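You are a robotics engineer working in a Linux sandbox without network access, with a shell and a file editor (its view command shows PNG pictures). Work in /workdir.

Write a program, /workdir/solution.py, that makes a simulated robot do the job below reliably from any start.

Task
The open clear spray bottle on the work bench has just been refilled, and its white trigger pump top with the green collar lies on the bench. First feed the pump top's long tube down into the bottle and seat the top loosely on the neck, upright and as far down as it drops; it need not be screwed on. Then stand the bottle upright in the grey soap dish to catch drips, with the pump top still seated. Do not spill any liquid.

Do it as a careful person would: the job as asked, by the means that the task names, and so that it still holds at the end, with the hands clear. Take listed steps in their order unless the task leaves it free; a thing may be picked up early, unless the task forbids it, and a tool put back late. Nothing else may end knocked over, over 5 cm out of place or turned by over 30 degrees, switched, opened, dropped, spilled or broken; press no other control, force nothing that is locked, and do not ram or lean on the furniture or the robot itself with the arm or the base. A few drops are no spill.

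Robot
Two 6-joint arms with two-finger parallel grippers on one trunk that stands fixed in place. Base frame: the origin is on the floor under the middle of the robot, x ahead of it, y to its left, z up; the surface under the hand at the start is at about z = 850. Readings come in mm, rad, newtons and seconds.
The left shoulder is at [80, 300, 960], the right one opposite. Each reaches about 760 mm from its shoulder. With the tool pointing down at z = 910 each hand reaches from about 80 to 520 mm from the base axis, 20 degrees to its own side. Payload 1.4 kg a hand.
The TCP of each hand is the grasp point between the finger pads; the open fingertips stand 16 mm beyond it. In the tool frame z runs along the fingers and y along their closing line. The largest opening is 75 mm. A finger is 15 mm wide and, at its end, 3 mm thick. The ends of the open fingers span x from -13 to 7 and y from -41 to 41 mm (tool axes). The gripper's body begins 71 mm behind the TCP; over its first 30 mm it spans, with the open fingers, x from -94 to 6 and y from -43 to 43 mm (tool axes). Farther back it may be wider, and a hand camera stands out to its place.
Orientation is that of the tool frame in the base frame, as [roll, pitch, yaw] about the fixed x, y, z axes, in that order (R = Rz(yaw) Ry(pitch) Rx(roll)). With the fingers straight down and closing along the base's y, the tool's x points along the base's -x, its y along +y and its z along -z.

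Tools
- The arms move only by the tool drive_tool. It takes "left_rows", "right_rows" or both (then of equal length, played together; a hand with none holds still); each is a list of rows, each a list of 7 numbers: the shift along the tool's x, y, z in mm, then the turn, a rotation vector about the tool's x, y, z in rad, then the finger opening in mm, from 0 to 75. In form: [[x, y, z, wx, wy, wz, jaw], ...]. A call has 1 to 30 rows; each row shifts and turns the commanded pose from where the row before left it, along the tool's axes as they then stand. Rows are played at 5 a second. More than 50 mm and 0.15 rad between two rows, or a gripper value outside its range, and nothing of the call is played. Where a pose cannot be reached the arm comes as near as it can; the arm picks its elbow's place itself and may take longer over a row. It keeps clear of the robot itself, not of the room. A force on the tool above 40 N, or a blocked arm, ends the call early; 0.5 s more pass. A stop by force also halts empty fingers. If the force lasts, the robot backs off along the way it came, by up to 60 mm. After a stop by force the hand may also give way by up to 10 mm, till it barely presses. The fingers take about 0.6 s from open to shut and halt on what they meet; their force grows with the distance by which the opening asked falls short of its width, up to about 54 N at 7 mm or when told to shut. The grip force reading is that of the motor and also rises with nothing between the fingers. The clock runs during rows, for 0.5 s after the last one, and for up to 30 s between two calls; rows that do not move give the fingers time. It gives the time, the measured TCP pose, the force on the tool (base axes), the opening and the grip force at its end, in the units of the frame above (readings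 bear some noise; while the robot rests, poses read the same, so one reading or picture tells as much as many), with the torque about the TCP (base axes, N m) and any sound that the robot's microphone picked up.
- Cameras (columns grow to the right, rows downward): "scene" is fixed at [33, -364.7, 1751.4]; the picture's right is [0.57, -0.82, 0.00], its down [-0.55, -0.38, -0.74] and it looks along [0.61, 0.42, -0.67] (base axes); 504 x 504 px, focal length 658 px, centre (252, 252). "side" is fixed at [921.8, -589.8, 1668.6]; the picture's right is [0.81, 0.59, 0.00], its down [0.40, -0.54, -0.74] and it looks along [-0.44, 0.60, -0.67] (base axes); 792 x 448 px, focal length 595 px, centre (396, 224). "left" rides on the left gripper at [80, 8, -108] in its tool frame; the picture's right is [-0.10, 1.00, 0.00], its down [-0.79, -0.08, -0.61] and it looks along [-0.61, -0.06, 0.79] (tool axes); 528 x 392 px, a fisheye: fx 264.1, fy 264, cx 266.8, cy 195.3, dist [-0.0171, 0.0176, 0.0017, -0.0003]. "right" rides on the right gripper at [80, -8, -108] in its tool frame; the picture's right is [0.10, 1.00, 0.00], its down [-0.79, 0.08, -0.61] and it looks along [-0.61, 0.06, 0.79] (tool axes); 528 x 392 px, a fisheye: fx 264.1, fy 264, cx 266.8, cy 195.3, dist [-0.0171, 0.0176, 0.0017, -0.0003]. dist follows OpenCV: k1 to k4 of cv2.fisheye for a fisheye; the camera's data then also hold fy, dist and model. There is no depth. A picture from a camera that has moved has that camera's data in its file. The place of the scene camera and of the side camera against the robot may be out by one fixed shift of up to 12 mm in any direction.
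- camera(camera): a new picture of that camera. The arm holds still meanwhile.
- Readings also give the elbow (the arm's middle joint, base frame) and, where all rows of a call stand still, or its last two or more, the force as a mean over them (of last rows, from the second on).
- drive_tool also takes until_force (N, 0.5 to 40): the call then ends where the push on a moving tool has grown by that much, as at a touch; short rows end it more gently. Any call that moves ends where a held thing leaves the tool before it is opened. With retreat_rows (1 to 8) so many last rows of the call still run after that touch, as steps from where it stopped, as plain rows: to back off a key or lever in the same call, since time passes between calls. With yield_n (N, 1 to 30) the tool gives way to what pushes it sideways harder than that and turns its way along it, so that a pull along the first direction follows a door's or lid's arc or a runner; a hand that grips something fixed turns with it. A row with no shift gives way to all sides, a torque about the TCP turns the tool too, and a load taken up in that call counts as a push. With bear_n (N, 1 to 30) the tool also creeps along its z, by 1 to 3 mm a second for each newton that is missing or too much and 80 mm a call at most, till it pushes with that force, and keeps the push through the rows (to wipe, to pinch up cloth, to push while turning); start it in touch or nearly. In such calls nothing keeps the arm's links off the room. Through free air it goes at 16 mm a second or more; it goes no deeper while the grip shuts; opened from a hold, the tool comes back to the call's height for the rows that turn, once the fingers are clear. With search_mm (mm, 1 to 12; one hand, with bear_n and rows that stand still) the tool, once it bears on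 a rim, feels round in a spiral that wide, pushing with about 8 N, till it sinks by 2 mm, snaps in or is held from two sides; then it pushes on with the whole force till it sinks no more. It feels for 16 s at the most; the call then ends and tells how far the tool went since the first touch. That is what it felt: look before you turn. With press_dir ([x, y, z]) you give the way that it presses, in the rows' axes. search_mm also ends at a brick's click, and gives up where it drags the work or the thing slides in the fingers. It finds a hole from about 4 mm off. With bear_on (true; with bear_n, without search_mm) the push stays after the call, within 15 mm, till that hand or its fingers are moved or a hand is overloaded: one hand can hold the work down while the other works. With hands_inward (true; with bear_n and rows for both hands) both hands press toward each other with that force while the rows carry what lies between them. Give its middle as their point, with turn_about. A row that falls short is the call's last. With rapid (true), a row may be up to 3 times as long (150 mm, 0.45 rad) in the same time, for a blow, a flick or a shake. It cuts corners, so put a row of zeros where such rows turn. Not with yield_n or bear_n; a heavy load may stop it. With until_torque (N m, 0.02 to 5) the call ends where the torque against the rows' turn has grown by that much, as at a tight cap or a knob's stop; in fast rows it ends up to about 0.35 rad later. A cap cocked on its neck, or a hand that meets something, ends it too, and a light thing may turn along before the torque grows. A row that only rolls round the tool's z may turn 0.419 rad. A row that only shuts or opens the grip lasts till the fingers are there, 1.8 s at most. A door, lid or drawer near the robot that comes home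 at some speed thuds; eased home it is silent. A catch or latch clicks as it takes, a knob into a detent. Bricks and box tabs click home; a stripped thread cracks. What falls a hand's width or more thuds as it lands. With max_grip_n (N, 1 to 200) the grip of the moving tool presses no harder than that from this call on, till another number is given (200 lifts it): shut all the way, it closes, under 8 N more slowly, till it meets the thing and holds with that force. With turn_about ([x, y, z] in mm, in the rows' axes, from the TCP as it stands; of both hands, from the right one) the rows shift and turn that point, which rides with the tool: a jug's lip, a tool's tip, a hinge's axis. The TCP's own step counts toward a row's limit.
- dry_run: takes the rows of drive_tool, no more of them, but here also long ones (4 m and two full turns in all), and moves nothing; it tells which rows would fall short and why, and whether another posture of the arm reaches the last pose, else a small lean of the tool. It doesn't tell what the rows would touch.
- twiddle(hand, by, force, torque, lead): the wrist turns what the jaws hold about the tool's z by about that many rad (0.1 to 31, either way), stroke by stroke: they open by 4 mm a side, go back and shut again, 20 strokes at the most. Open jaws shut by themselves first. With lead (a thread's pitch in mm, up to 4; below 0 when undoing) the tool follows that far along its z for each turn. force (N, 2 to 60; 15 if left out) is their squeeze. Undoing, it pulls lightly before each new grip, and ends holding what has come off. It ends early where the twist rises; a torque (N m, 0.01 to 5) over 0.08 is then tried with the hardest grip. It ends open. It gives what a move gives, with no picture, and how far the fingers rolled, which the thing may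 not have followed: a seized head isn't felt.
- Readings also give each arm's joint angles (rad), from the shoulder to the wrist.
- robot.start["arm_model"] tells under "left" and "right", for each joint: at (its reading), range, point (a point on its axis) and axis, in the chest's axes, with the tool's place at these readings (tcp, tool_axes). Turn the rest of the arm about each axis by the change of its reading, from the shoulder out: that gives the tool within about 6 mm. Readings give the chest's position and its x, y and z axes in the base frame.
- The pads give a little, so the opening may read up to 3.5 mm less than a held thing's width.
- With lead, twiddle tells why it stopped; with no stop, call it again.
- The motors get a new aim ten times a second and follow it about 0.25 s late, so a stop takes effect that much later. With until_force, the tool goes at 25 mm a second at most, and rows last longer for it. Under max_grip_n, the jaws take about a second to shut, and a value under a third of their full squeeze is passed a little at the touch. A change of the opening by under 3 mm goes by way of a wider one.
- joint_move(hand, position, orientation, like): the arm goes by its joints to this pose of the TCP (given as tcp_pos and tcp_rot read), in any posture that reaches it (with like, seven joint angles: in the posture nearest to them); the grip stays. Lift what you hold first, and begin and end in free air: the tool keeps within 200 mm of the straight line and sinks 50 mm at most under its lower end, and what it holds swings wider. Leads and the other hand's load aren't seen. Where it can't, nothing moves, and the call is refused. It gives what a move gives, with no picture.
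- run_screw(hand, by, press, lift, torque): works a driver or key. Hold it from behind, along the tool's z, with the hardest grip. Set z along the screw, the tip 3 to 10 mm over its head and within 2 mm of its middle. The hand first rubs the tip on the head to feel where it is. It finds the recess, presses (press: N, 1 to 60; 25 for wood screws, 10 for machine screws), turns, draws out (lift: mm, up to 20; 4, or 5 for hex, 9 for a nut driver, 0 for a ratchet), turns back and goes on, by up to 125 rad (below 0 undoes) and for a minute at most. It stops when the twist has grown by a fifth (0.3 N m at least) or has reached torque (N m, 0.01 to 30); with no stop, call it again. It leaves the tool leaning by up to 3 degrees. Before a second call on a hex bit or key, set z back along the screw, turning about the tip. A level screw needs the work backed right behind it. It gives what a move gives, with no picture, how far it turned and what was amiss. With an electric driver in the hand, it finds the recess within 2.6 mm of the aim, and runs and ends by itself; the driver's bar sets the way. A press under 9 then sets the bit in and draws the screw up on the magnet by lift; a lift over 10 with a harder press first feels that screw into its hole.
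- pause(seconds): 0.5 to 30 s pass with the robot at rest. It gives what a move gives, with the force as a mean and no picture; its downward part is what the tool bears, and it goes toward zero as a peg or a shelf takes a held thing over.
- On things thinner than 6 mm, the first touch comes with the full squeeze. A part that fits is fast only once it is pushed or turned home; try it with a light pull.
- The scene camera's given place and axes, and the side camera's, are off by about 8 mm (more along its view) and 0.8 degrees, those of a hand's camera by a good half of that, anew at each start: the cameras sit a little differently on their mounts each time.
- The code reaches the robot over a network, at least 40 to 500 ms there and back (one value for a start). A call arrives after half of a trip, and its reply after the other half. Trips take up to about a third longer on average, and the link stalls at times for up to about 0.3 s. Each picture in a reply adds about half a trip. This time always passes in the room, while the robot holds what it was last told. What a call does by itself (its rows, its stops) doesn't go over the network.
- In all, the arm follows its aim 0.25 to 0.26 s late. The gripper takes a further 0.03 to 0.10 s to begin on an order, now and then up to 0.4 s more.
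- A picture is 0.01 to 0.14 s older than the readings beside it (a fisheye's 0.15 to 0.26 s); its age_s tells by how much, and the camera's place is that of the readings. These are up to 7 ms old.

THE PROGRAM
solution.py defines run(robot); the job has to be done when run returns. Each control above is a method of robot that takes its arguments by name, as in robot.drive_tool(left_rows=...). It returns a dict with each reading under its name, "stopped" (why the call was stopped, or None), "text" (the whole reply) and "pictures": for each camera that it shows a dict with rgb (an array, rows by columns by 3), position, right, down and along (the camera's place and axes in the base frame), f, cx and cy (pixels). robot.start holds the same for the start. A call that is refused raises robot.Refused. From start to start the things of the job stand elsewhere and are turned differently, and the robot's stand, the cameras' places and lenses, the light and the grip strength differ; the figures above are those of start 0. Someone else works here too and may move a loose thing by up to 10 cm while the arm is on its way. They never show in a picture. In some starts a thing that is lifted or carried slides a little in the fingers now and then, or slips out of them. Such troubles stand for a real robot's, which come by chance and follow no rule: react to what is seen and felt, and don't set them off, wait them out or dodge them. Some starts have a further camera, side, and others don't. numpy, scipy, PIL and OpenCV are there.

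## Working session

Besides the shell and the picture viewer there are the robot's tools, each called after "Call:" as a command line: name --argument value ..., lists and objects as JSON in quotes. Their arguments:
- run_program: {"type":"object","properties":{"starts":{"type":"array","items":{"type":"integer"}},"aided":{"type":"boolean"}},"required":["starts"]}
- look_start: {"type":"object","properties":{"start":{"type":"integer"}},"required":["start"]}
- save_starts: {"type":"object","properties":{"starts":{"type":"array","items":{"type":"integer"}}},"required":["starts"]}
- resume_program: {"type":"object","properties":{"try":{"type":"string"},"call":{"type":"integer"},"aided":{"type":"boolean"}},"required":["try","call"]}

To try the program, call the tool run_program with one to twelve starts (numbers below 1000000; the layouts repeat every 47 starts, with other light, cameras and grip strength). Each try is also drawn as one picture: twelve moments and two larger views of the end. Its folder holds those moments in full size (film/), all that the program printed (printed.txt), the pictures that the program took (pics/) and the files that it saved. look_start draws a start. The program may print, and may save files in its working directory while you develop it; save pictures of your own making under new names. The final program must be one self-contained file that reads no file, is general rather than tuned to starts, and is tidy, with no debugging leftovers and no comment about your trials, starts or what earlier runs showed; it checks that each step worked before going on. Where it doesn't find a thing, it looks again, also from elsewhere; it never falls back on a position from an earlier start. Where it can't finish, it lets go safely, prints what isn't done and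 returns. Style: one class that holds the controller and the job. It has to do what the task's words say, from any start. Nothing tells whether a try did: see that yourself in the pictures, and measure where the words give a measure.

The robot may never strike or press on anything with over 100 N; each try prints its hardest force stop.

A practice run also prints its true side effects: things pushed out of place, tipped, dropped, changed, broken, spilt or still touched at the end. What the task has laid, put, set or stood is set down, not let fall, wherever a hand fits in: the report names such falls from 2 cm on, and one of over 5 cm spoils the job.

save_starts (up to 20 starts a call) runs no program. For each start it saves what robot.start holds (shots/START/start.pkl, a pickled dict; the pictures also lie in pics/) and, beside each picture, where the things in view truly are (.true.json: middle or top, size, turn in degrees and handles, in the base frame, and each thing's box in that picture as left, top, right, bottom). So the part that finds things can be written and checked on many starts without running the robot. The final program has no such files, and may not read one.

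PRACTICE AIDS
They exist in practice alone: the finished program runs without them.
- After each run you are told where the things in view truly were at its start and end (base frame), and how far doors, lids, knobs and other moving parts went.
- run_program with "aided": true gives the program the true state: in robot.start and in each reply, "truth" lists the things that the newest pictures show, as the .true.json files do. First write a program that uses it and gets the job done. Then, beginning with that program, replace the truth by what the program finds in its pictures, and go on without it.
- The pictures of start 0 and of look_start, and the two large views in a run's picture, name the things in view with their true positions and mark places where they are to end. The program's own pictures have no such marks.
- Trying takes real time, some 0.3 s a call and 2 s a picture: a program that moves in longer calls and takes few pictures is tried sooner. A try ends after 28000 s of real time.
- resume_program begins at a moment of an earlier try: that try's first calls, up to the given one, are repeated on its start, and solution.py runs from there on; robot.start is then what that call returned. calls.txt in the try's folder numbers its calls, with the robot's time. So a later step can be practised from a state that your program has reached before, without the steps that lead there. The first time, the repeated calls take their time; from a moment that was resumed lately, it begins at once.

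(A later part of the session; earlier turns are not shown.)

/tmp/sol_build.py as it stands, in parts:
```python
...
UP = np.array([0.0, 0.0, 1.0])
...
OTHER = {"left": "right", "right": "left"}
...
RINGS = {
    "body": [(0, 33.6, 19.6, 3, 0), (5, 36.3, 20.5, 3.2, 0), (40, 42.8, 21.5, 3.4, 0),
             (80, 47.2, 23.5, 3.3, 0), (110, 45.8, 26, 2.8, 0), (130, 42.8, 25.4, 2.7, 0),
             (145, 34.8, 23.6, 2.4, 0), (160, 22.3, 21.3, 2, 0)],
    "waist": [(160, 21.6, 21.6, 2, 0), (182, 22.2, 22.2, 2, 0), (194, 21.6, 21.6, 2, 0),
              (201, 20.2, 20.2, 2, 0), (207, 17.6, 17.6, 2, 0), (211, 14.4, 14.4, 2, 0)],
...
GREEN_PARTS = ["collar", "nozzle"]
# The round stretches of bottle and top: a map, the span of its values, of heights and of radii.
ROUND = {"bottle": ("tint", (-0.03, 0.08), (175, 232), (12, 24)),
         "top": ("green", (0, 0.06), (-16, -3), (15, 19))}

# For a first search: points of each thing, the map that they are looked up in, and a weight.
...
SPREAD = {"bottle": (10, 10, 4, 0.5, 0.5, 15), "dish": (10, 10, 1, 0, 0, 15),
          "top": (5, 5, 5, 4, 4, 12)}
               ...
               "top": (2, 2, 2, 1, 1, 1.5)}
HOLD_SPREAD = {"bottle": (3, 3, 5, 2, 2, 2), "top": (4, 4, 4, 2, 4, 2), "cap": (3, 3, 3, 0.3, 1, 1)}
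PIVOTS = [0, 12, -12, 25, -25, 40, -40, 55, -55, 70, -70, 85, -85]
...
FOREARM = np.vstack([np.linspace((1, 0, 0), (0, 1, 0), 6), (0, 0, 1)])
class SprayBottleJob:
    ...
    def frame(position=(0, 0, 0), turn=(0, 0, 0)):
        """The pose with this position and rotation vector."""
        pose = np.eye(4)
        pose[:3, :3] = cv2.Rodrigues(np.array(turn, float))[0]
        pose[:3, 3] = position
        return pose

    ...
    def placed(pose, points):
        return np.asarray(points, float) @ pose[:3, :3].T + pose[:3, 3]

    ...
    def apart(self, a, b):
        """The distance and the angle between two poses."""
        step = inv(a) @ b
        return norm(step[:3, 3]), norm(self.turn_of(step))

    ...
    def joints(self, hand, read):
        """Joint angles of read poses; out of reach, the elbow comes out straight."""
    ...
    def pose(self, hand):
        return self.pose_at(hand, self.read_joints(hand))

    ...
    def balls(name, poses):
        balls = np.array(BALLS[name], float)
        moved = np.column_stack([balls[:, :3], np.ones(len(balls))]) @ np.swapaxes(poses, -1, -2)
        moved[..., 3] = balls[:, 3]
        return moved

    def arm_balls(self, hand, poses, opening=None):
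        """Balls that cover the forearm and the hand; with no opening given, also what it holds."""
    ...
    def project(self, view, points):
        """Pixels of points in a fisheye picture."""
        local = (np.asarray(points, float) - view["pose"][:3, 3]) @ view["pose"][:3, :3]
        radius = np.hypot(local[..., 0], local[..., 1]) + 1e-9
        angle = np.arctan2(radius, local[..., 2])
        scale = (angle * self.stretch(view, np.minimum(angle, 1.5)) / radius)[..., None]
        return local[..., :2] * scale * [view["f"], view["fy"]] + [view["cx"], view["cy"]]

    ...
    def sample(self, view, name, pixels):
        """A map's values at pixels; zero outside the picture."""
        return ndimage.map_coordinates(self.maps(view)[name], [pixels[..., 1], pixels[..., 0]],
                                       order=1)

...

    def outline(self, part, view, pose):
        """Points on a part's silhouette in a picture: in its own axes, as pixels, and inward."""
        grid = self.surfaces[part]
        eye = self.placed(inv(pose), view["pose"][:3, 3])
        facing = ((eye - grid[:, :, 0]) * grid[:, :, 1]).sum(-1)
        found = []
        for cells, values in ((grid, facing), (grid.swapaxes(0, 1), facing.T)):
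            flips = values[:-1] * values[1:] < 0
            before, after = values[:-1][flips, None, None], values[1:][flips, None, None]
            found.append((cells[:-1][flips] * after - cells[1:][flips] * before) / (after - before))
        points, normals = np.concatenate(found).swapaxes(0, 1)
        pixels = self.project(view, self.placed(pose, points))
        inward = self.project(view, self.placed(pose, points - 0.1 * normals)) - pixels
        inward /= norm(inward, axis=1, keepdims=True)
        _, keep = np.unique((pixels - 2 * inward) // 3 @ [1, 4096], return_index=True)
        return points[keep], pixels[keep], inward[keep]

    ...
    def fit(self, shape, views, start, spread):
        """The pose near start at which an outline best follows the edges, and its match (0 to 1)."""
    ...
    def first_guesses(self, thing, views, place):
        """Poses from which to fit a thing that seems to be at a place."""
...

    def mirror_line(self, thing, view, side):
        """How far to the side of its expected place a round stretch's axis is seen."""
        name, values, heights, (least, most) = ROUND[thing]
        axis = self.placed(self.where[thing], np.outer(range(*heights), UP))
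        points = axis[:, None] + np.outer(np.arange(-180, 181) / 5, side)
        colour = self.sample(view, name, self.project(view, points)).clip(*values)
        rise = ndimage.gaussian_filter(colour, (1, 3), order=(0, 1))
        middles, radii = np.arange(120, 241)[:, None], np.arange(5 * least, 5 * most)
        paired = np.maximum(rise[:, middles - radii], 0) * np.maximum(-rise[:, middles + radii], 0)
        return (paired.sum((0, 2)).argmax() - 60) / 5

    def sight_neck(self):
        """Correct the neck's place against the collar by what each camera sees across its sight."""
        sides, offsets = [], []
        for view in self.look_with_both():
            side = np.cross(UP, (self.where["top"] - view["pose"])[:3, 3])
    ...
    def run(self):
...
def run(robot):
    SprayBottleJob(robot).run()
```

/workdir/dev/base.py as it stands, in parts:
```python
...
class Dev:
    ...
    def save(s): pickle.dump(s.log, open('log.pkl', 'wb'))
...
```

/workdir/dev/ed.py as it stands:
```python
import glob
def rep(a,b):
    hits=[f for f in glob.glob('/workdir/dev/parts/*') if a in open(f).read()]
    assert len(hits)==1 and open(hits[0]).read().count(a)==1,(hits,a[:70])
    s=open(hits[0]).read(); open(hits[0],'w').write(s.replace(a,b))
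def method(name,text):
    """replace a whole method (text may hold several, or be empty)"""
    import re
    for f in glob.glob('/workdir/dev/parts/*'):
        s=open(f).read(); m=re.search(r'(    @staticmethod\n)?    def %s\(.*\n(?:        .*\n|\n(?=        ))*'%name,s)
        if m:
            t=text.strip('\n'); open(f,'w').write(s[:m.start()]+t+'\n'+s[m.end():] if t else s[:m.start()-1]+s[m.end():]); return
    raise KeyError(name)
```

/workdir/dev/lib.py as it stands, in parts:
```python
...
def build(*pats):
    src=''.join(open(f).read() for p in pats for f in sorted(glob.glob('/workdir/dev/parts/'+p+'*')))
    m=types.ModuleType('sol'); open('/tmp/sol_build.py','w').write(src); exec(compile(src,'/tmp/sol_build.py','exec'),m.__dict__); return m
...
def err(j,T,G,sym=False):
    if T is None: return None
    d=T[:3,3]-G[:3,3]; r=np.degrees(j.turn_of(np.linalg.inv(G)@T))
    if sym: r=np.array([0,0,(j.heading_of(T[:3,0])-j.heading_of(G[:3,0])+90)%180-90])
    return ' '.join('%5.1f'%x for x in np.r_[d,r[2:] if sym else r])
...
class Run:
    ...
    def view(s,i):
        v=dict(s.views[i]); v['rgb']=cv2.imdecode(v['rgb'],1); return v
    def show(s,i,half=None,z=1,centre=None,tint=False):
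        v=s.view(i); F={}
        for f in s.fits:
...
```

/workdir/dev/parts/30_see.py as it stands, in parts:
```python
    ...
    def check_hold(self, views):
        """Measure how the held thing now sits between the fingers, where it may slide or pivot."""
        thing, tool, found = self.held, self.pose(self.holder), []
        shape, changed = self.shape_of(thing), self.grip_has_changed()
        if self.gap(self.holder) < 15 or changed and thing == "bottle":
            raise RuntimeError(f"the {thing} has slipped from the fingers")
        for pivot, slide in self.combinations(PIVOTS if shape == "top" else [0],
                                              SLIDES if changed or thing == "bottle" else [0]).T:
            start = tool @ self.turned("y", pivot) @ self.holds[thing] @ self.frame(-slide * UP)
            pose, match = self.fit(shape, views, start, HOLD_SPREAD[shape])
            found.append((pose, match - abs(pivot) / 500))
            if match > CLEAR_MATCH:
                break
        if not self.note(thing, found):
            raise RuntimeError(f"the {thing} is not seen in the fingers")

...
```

View /tmp/a.png

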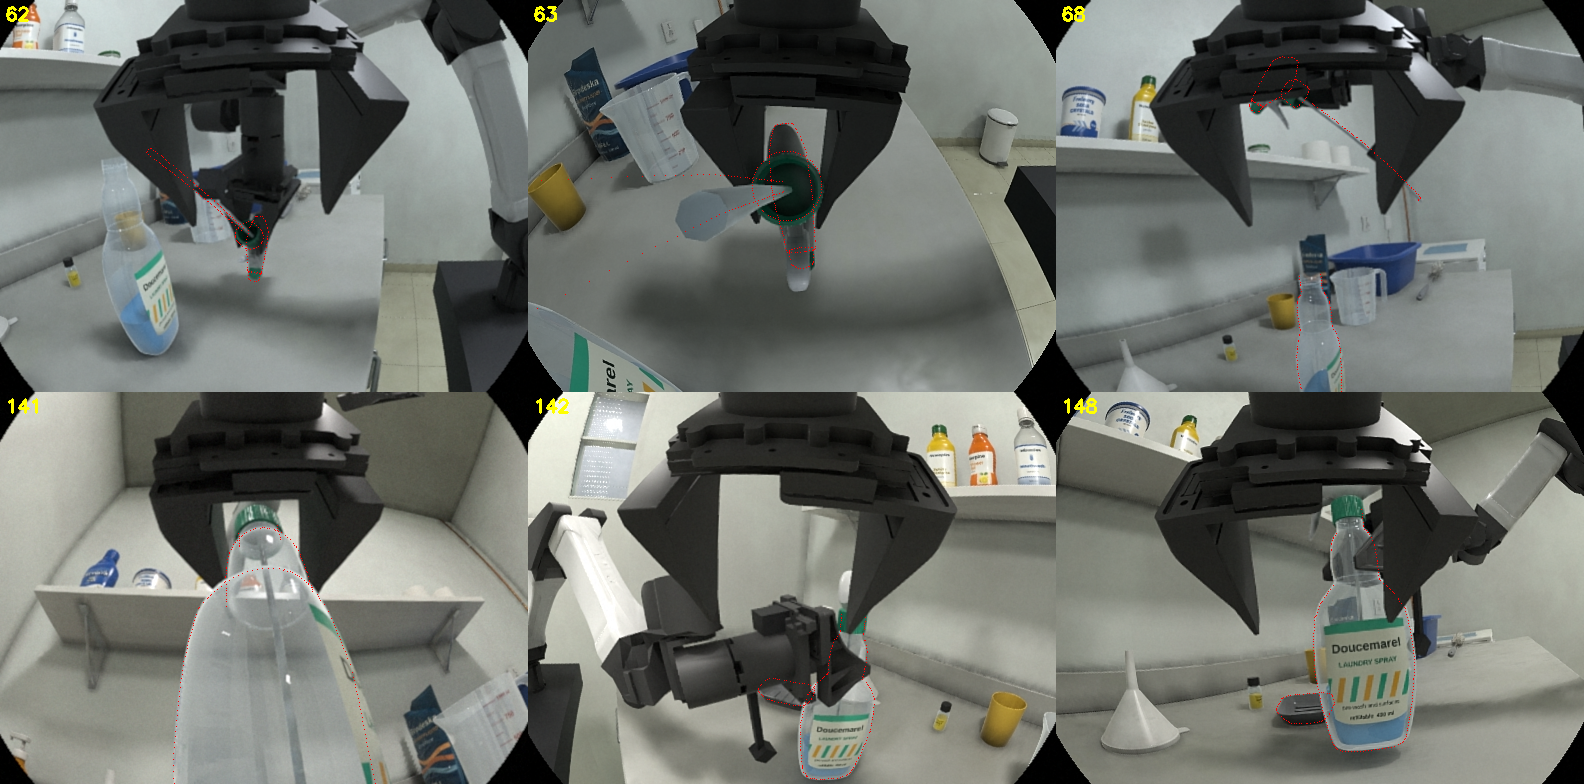

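```bash
cd /workdir/dev; python - <<'EOF'
from lib import *
S=build('1','2','3','4'); R=Run(S,'014_start88')
for i in (86,88,90): print(R.views[i]['pose'][:3,3].round())
a=np.hstack([R.show(i,110,2,np.array([531,-138,960.])) for i in (86,88,90)]); R=Run(S,'014_start45')
f=[f for f in R.fits if f[1]=='dish' and 110<f[2][-1]<125][-1]; print(f[2],[R.views[i]['pose'][:3,3].round().tolist() for i in f[2]])
b=np.hstack([R.show(i,55,2,f[5][:3,3]) for i in f[2]])
Image.fromarray(np.vstack([a,b])).save('/tmp/a.png')
EOF
grep "calibrate\|locate " ../runs/014_start45/dbg.txt | cut -c1-170|head -5; sed -n 1,134p parts/28_cal.py
```

```text
[ 332.  172. 1145.]
[ 249.  119. 1116.]
[ 238.   86. 1144.]
[116, 117, 119, 120, 122, 123] [[234.0, 140.0, 1175.0], [241.0, -134.0, 1169.0], [205.0, 265.0, 1053.0], [211.0, -259.0, 1049.0], [208.0, 414.0, 1164.0], [212.0, -407.0, 1157.0]]
31 calibrate (np.int64(2083), {'left': array([ 0.1,  0.4,  0.2, -1.2, -1.1, -0.1]), 'right': array([-0.2,  0. ,  0.1,  0.8,  0.7,  2.5])})
42 locate bottle True [583.6 -66.5 847.3] err 0.6 -0.5 -2.7 / -0 q 0.85 0.85 0.84 0.40
42 locate dish True [ 741.  -164.6  850.2] err -9.0 -4.6 0.2 / -1 q 0.49 0.46 0.46 0.48 0.41 0.41 0.61 0.64
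123 locate bottle True [589.6 -67.8 849.7] err 2.6 0.2 -0.3 / 1 q 0.83
123 locate dish True [ 739.9 -165.   850.7] err -10.1 -5.0 0.7 / -0 q 0.64

    # ----------------------------------------------------------------- cameras

    def look(self, hand):
        """A new picture of a hand's camera, with the camera's true pose."""
        view = dict(self.robot.camera(camera=hand)["pictures"][hand])
        axes = Rotation.from_matrix(np.column_stack([view["right"], view["down"], view["along"]]))
        read = self.read_pose(hand)
        view.update(hand=hand, joints=self.joints(hand, read),
                    mount=inv(read) @ self.frame(view["position"], axes.as_rotvec()))
        view["pose"] = self.camera_pose(view)
        return view

    def camera_pose(self, view, play=0.0):
        hand = view["hand"]
        return self.pose_at(hand, view["joints"] + play) @ view["mount"] @ self.mount_error[hand]

    @staticmethod
    def stretch(view, angle):
        return 1 + sum(k * angle ** (2 * i + 2) for i, k in enumerate(view["dist"]))

    def project(self, view, points):
        """Pixels of points in a fisheye picture."""
        local = (np.asarray(points, float) - view["pose"][:3, 3]) @ view["pose"][:3, :3]
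        radius = np.hypot(local[..., 0], local[..., 1]) + 1e-9
        angle = np.arctan2(radius, local[..., 2])
        scale = (angle * self.stretch(view, np.minimum(angle, 1.5)) / radius)[..., None]
        return local[..., :2] * scale * [view["f"], view["fy"]] + [view["cx"], view["cy"]]

    # ------------------------------------------------------------- calibration

    def find_gripper(self, views):
        """Mask the gripper, which is dark in all of a hand's pictures, and return its tips."""
        stack = np.array([cv2.GaussianBlur(view["rgb"].max(2).astype(np.float32), (0, 0), 0.6)
                          for view in views])
        steady = np.median(stack / np.percentile(stack, 70, axis=(1, 2), keepdims=True), axis=0)
        view = views[0]
        dark = cv2.morphologyEx(np.uint8(steady < 0.6), cv2.MORPH_CLOSE, np.ones((15, 15)))
        self.unblocked[view["hand"]] = 1 - cv2.dilate(dark, np.ones((7, 7)))
        tips = []
        for guess in self.project({**view, "pose": view["mount"]}, FINGERTIPS):
            left, top = guess.astype(int) - 25
            patch = cv2.resize(steady[top:top + 60, left:left + 50], None, fx=4, fy=4,
                               interpolation=cv2.INTER_CUBIC)
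            labels, _ = ndimage.label(patch < np.percentile(patch, [3, 70]).mean())
            rows, columns = np.nonzero(labels == 1 + np.bincount(labels.ravel())[1:].argmax())
            apex = columns[rows <= rows.min() + 5].mean()
            tips.append([left + (apex + 0.5) / 4 - 0.5, top + rows.min() / 4 - 0.5])
        return np.array(tips)

    def features(self, view):
        """Rays (camera axes) and descriptors of keypoints, found in an upright panorama."""
        def direction(column, row):
            around, up = column / 330 - 1.5, row / 330 - 1.3
            return np.stack([np.cos(up) * np.cos(around), np.cos(up) * np.sin(around),
                             np.sin(up)], axis=-1)

        rays = direction(*np.meshgrid(np.arange(990), np.arange(660)))
        pixels = self.project(view, view["pose"][:3, 3] + rays).astype(np.float32)
        grey = cv2.GaussianBlur(view["rgb"].mean(2), (0, 0), 0.7)
        grey = np.uint8(np.clip(grey * 140 / np.percentile(grey, 70), 0, 255))
        panorama = cv2.remap(grey, pixels, None, cv2.INTER_CUBIC, borderMode=cv2.BORDER_REPLICATE)
        mask = cv2.remap(self.unblocked[view["hand"]], pixels, None, cv2.INTER_NEAREST)
        sift = cv2.SIFT_create(nfeatures=900, contrastThreshold=0.015, enable_precise_upscale=True)
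        found = sift.detect(panorama, cv2.erode(mask, np.ones((13, 13))))
        upright = {key.pt: cv2.KeyPoint(*key.pt, key.size, 0, key.response, key.octave)
                   for key in found if key.size < 14}
        keys, descriptors = sift.compute(panorama, list(upright.values()))
        if len(keys) < 2:
            return np.zeros((2, 3)), np.zeros((2, 128))
        rays = direction(*np.array([key.pt for key in keys]).T) @ view["pose"][:3, :3]
        return rays, np.sqrt(descriptors / descriptors.sum(1, keepdims=True))

    def match_features(self, views):
        """For each match between two pictures: their two indices and the two rays."""
        features = [self.features(view) for view in views]
        pairs, rays = [], []
        for i, (rays_i, descriptors_i) in enumerate(features):
            for j, (rays_j, descriptors_j) in enumerate(features[:i]):
                distance = np.sqrt(np.maximum(2 - 2 * descriptors_i @ descriptors_j.T, 0))
                partner, ranked = distance.argmin(1), np.sort(distance, axis=1)
                good = ((distance.argmin(0)[partner] == np.arange(len(partner)))
                        & (ranked[:, 0] < np.minimum(0.75 * ranked[:, 1], 0.35)))
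                pairs += [(i, j)] * good.sum()
                rays += zip(rays_i[good], rays_j[partner[good]])
        return np.array(pairs), np.array(rays)

    def set_errors(self, errors):
        """Adopt joint offsets and camera mount errors. The TCP reads true at the start pose."""
        for hand, values in zip(SIDE, errors.reshape(2, 12)):
            start = self.start_joints[hand]
            self.joint_error[hand] = values[:6]
            self.mount_error[hand] = self.frame(values[6:9], values[9:])
            self.base_error[hand] = (self.forward(hand, start)
                                     - self.forward(hand, start + values[:6]))[:3, 3]

    def calibrate(self, views):
        """Find the errors with which rays to the same features meet and the fingertips fit."""
        own = {hand: [view for view in views if view["hand"] == hand] for hand in SIDE}
        tips = {hand: self.find_gripper(own[hand]) for hand in SIDE}
        pairs, rays = self.match_features(views)
        count = len(pairs)
        arm = np.r_[np.radians([0.2, 0.2, 0.2, 3, 3, 3]), 3, 3, 6, np.radians([0.4, 0.4, 0.4])]
        play = np.radians([0.12, 0.06, 0.06, 0.06, 0.06, 0.06])
        spread = np.r_[arm, arm, np.tile(play, len(views))]

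        def misfit(scaled):
            errors = scaled * spread
            self.set_errors(errors[:24])
            poses = np.array([self.camera_pose(view, wobble) for view, wobble
                              in zip(views, errors[24:].reshape(-1, 6))])[pairs]
            world = np.einsum("nkij,nkj->nki", poses[..., :3, :3], rays)
            normals = np.cross((poses[:, 1, :3, 3] - poses[:, 0, :3, 3])[:, None], world)
            skew = (normals[:, 0] * world[:, 1]).sum(1) / norm(normals, axis=(1, 2))
            parts = [skew * views[0]["f"]]
            for hand, (view, *_) in own.items():
                mounted = {**view, "pose": view["mount"] @ self.mount_error[hand]}
                parts.append((self.project(mounted, FINGERTIPS) - tips[hand]).ravel())
            return np.concatenate(parts)

        scaled, unit = np.zeros(len(spread)), np.eye(len(spread))
        for tolerance in (15, 6, 3, 1.5, 0.8, 0.5, 0.5):
            residual = misfit(scaled)
            slope = np.column_stack([misfit(scaled + 0.01 * axis) - residual for axis in unit]) * 100
            step = np.zeros(len(spread))
            for _ in range(5):
                trust = 1 / (1 + ((residual + slope @ step)[:count] / tolerance) ** 2)
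                weighted = slope.T * np.r_[trust / max(tolerance, 0.7) ** 2, np.full(8, 11.0)]
                step = -np.linalg.solve(weighted @ slope + unit, weighted @ residual + scaled)
            scaled += step
        agreeing = (np.abs(misfit(scaled)[:count]) < 1).sum()
        for view, wobble in zip(views, (scaled * spread)[24:].reshape(-1, 6)):
            view["pose"] = self.camera_pose(view, wobble)
        return agreeing
```

View /tmp/a.png

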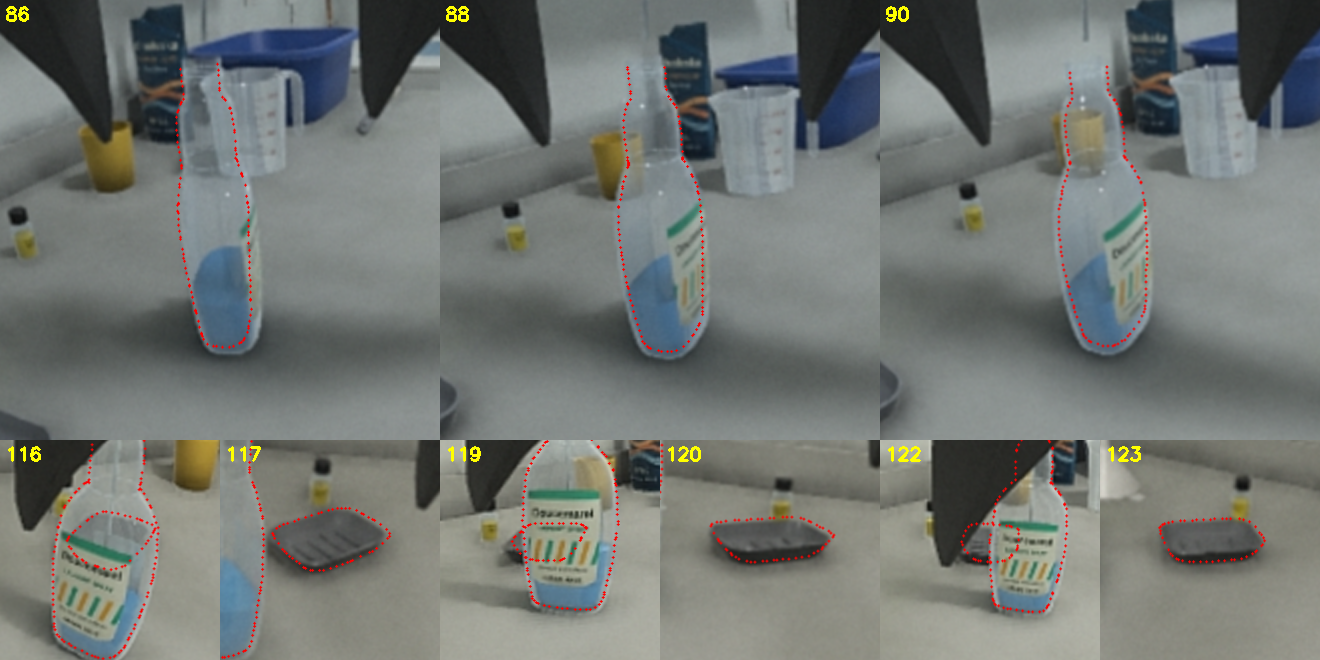

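```bash
cd /workdir/dev; cat > /tmp/e1.py <<'EOF'
from ed import *
# occlusion
rep('''        view.update(hand=hand, joints=self.joints(hand, read),
                    mount=inv(read) @ self.frame(view["position"], axes.as_rotvec()))
''','''        view.update(hand=hand, joints=self.joints(hand, read),
                    mount=inv(read) @ self.frame(view["position"], axes.as_rotvec()),
                    other_arm=self.arm_balls(OTHER[hand], self.pose(OTHER[hand]))[:len(FOREARM)])
''')
rep('''        points, normals = np.concatenate(found).swapaxes(0, 1)
        pixels =''','''        found = np.concatenate(found)
        points, normals = found[self.in_sight(part, view, self.placed(pose, found[:, 0]))].swapaxes(0, 1)
        pixels =''')
rep('''    def outline(self, part, view, pose):
''','''    def in_sight(self, part, view, points):
        """Which points of a part are not right at the lens, behind the other arm or behind the bottle."""
        eye, screens = view["pose"][:3, 3], view["other_arm"]
        if part == "dish":
            screens = np.vstack([screens, self.balls("bottle", self.where["bottle"])])
        rays, centres = points[:, None] - eye, screens[:, :3] - eye
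        share = (rays * centres).sum(2, keepdims=True) / (rays * rays).sum(2, keepdims=True)
        passing = norm(rays * share.clip(0, 1) - centres, axis=2) > screens[:, 3]
        return passing.all(1) & (norm(points - eye, axis=1) > (80 if part == "tube" else 0))

    def outline(self, part, view, pose):
''')
method('mirror_line','''
    def mirror_line(self, thing, view, side):
        """How far to the side of its expected place a round stretch's axis is seen."""
        name, values, heights, rings = ROUND[thing]
        axis = self.placed(self.where[thing], np.outer(heights, UP))
        points = axis[:, None] + np.outer(np.arange(-180, 181) / 5, side)
        colour = self.sample(view, name, self.project(view, points)).clip(*values)
        rise = ndimage.gaussian_filter(colour, (1.2, 3), order=(0, 1))
        rise /= np.hypot(rise, 0.002)
        rows, middles, leeway = np.ogrid[:len(heights), 120:241, -8:9]
        radii = np.int32(5 * np.interp(heights, *np.transpose(rings)[:2]))[rows] + leeway
        paired = np.maximum(rise[rows, middles - radii], 0) * np.maximum(-rise[rows, middles + radii], 0)
        offsets = np.arange(-60, 61) / 5
        return offsets[(paired.sum((0, 2)) / np.hypot(offsets, 9)).argmax()]
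''')
rep('''# The round stretches of bottle and top: a map, the span of its values, of heights and of radii.
ROUND = {"bottle": ("tint", (-0.03, 0.08), (175, 232), (12, 24)),
         "top": ("green", (0, 0.06), (-16, -3), (15, 19))}
''','''# The round stretches of bottle and top: a map, the span of its values, the heights and the rings.
ROUND = {"bottle": ("tint", (-0.03, 0.08), range(185, 236), RINGS["waist"] + RINGS["neck"]),
         "top": ("green", (0, 0.06), range(-16, -3), RINGS["collar"])}
''')
rep('''"top": (4, 4, 4, 2, 4, 2), "cap": (3, 3, 3, 0.3, 1, 1)}''','''"top": (4, 4, 4, 2, 4, 4), "cap": (3, 3, 3, 0.3, 1, 2)}''')
EOF
PYTHONPATH=. python /tmp/e1.py
python - <<'EOF'
import re
s=open('lib.py').read()
s=s.replace("""v['rgb']=cv2.imdecode(v['rgb'],1); return v""","""v['rgb']=cv2.imdecode(v['rgb'],1)
        s.j.reading=[o for n,k,o in s.log[:i+1] if 'right_tcp_pos' in o][-1]; o={'left':'right','right':'left'}[v['hand']]
        v.setdefault('other_arm',s.j.arm_balls(o,s.j.pose(o))[:7]); return v""")
open('lib.py','w').write(s)
EOF
cat > t27.py <<'EOF'
# refit logged fits of a context with the present code
from lib import *
import sys
S=build('1','2','3','4'); np.set_printoptions(suppress=True,precision=1)
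def refit(run,shape,lo,hi,sp=None):
    R=Run(S,run); j=R.j; G={}
    for f in R.fits:
        if f[1]==shape and lo<=f[2][-1]<=hi: G.setdefault((f[0],tuple(f[2])),[]).append(f)
    for (c,ids),F in G.items():
        V=[R.view(i) for i in ids]; k='top' if shape=='cap' else shape
        tr=[v['true'][k] for v in V if v['true'][k] is not None]
        if not tr: continue
        j.where['bottle']=V[-1]['true']['bottle']
        N=[j.fit(shape,V,f[3],sp or f[4]) for f in F]; o=max(F,key=lambda f:f[-1]); n=max(N,key=lambda f:f[1])
        print(run[4:],c,ids[-1],'old',err(j,o[5],tr[-1],k!='top'),'%.2f'%o[6],'new',err(j,n[0],tr[-1],k!='top'),'%.2f'%n[1],' '.join('%.0f'%(100*x[1]) for x in N))
if __name__=='__main__':
    refit('014_start88','top',63,83,S.HOLD_SPREAD['top']); refit('014_start0','top',63,80,S.HOLD_SPREAD['top']); refit('014_start45','dish',0,999); refit('014_start10','dish',140,150)
EOF
python t27.py
```

```text
start88 check_hold 63 old   2.9  -4.6  -1.8   1.4  -0.1  -0.0 0.47 new   3.0  -4.5  -1.9  -0.1  -0.3  -1.5 0.47 40 35 34 40 31 41 28 47 32 41 35 33 42
start88 check_hold 69 old   6.3   2.3   1.2  -5.7   0.4  -6.3 0.58 new   7.7   2.1   2.2   4.1   0.5  -6.0 0.70 37 34 32 70 27 69 22 46 32 34 39 34 42
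start88 check_hold 74 old   5.7   0.5   0.5   0.6   0.4  -0.6 0.62 new   5.7   0.6   0.6   0.4   0.7  -0.5 0.67 67
start88 check_hold 79 old   6.1   0.5  -1.0   1.0   0.1  -0.3 0.60 new   6.0   0.4  -0.3   0.3   0.1  -0.4 0.65 63 65 61 32 36 31 30 37 30 38 29 18 22
start88 check_hold 82 old   6.3  -0.2  -1.8   0.7   0.4  -0.1 0.62 new   6.2  -0.2  -0.8   0.4   0.7  -0.1 0.66 64 66 65 34 34 33 30 41 30 39 32 16 22
start0 check_hold 63 old   0.2   0.8   0.1   0.0  -0.5  -7.2 0.73 new   0.2   0.7   0.2   0.0  -0.5  -6.7 0.73 73
start0 check_hold 69 old   0.5  -0.9  -0.2   0.7  -0.4  -6.4 0.49 new   0.5  -0.9  -0.3   0.7  -0.4  -6.1 0.49 49 42 44 37 43 30 35 35 35 39 34 44 27
start0 check_hold 75 old  -0.4  -1.4  -0.4   0.7  -0.4  -6.4 0.52 new  -0.1  -1.3   0.7   0.7  -0.2  -6.5 0.53 52 53 46 37 45 28 34 31 31 37 33 41 31
start0 check_hold 79 old   0.0  -1.7  -0.4   0.7  -0.4  -6.2 0.56 new   0.0  -1.7  -0.5   0.6  -0.4  -5.9 0.56 56 41 47 38 44 29 34 33 31 39 32 38 32
start45 locate 42 old  -9.0  -4.6   0.2  -0.7 0.64 new  -7.6  -2.5  -0.4   3.7 0.82 48 46 47 46 82 53 77 82
start45 locate 123 old -10.1  -5.0   0.7  -0.4 0.64 new -10.1  -2.8  -0.0   0.4 0.80 80
start45 confirm 149 old   1.1   0.5   0.5  -1.9 0.72 new  -5.9   3.6   0.6  -1.2 0.77 77
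start45 locate 155 old  -9.1  10.3   0.5  -4.4 0.64 new  -8.3   9.3   0.4  -4.2 0.69 69
start45 confirm 159 old  -9.1   4.6   0.6  -0.8 0.70 new -10.0   4.1   0.6  -1.9 0.73 73 69
start45 confirm 164 old -11.6   4.4   0.6  -0.8 0.54 new -11.6   5.4   0.6  -0.2 0.78 76 78
start45 confirm 168 old  -9.8   4.6   0.6  -1.2 0.63 new  -9.8   4.6   0.6  -1.2 0.68 68 68
start45 locate 187 old  -3.1   3.5  -0.8  -0.8 0.65 new  -4.3   5.7   1.3  -3.1 0.65 65
start10 confirm 142 old   2.5  16.2  -0.7   6.8 0.54 new   0.5  -8.1  -1.1 -12.3 0.32 32
start10 locate 148 old -69.8 -197.3   2.6 -73.5 0.65 new -69.4 -192.7   2.5 -64.7 0.76 47 52 76 55 50
```

```bash
cd /workdir/dev; cat > /tmp/e1.py <<'EOF'
from ed import *
rep('''self.balls("bottle", self.where["bottle"])])
        rays''','''self.balls("bottle", self.where["bottle"]) + [0, 0, 0, 9]])
        rays''')
rep('match - abs(pivot) / 500','match - abs(pivot) / 1200')
EOF
PYTHONPATH=. python /tmp/e1.py; cat > t28.py <<'EOF'
from t27 import *
refit('014_start10','dish',140,150)
for s in (0,7,10,17,22,45,88):
    R=Run(S,'014_start%d'%s); j=R.j; o=[]
    for ids in sorted({tuple(f[2]) for f in R.fits if f[:2]==('locate','dish')}):
        V=[R.view(i) for i in ids]; b=j.where['bottle']=V[-1]['true']['bottle']; d=V[-1]['true']['dish']
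        t=j.fit('dish',V,d,S.SPREAD['dish'])[1]
        fl=max(j.fit('dish',V,g,S.SPREAD['dish'])[1] for dx in (0,35) for g in j.first_guesses('dish',V,np.r_[b[0,3]+dx,b[1,3],850])[::2]) if j.apart(b,d)[0]>100 else 0
        o.append('%.2f/%.2f'%(t,fl))
    print(s,*o)
R=Run(S,'014_start10'); R.j.where['bottle']=R.views[144]['true']['bottle']
Image.fromarray(np.hstack([R.show(i) for i in (144,146,148)])).save('/tmp/a.png')
EOF
python t28.py
```

```text
start10 confirm 142 old   2.5  16.2  -0.7   6.8 0.54 new   6.1  -4.0  -1.0 -12.4 0.44 44
start10 locate 148 old -69.8 -197.3   2.6 -73.5 0.65 new   0.0   1.9  -0.8  -2.9 0.42 42 25 25 15 4
0 0.78/0.64 0.82/0.63 0.78/0.70 0.76/0.71 0.74/0.62 0.77/0.29 0.71/0.00
7 0.81/0.48 0.81/0.50 0.74/0.00
10 0.87/0.25 0.87/0.21 0.51/0.15 0.87/0.31 0.81/0.00
17 0.89/0.37 0.88/0.37 0.90/0.19 0.89/0.14 0.83/0.00
22 0.88/0.34 0.89/0.33 0.78/0.00
45 0.82/0.23 0.83/0.24 0.76/0.08 0.68/0.00
88 0.89/0.38 0.84/0.39 0.90/0.35 0.78/0.00
```

View /tmp/a.png

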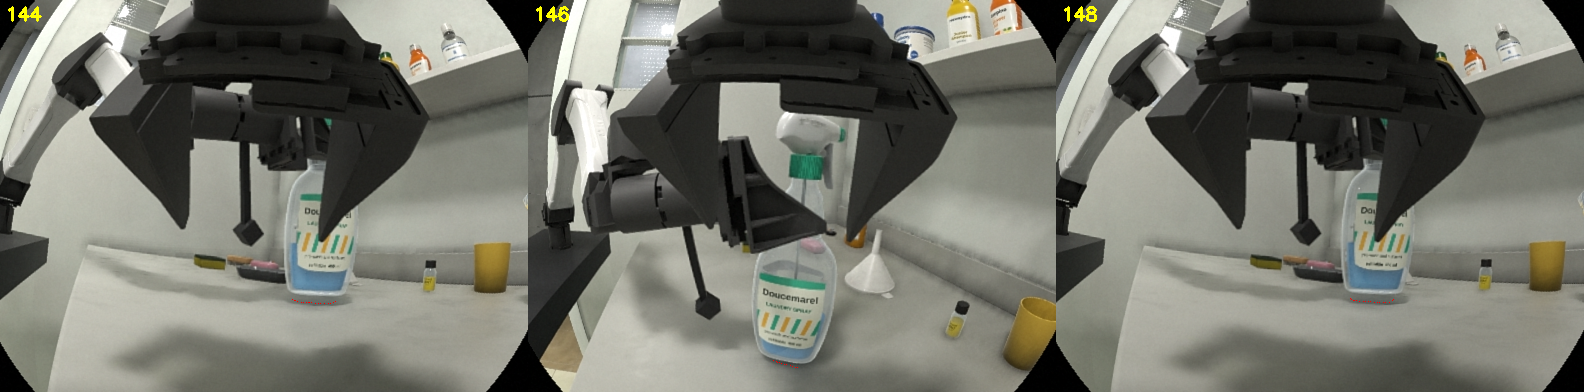

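```bash
cd /workdir/dev; cat > t28.py <<'EOF'
from t27 import *
for s in (0,7,88):
    R=Run(S,'014_start%d'%s); j=R.j
    I=sorted({tuple(f[2]) for f in R.fits if f[:2]==('locate','dish')})
    for ids in (I[0],I[-1]):
        V=[R.view(i) for i in ids]; b=j.where['bottle']=V[-1]['true']['bottle']; d=V[-1]['true']['dish']
        for g in [d]+list(j.first_guesses('dish',V,np.r_[b[0,3]+20,b[1,3],850]))[::2]*(ids==I[0]):
            T,q=j.fit('dish',V,g,S.SPREAD['dish']); print(s,ids[-1],(T-b)[:3,3],'%.2f'%q,[len(j.outline('dish',v,T)[0]) for v in V])
EOF
python t28.py
```

```text
0 42 [ -0.8 160.8  -0.9] 0.78 [53, 58, 42, 52, 42, 46]
0 42 [ 21.1 -15.4  -0.2] 0.73 [3, 8, 3, 17, 7, 23]
0 42 [28.2 -0.9  0.2] 0.11 [14, 12, 13, 16, 15, 17]
0 533 [-0.2  1.7 -7. ] 0.72 [33, 34, 26, 32, 30, 30]
7 42 [-34.9 168.8  -1.1] 0.81 [61, 57, 60, 52, 51, 48]
7 42 [24.8 16.7 -0.6] 0.50 [20, 7, 21, 2, 23, 2]
7 42 [36.5 16.6 -0. ] 0.09 [24, 14, 22, 10, 22, 5]
7 217 [-0.8 -2.9 -8. ] 0.75 [39, 34, 38, 36, 37, 33]
88 42 [ 53.8 245.3  -1. ] 0.89 [72, 58, 73, 57, 61, 49]
88 42 [23.4 18.1 -0.4] 0.30 [28, 7, 25, 3, 22, 2]
88 42 [28.2  6.6  0.4] 0.10 [25, 8, 24, 7, 21, 10]
88 239 [-2.6 -0.7 -9.7] 0.77 [41, 38, 45, 36, 39, 33]
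```

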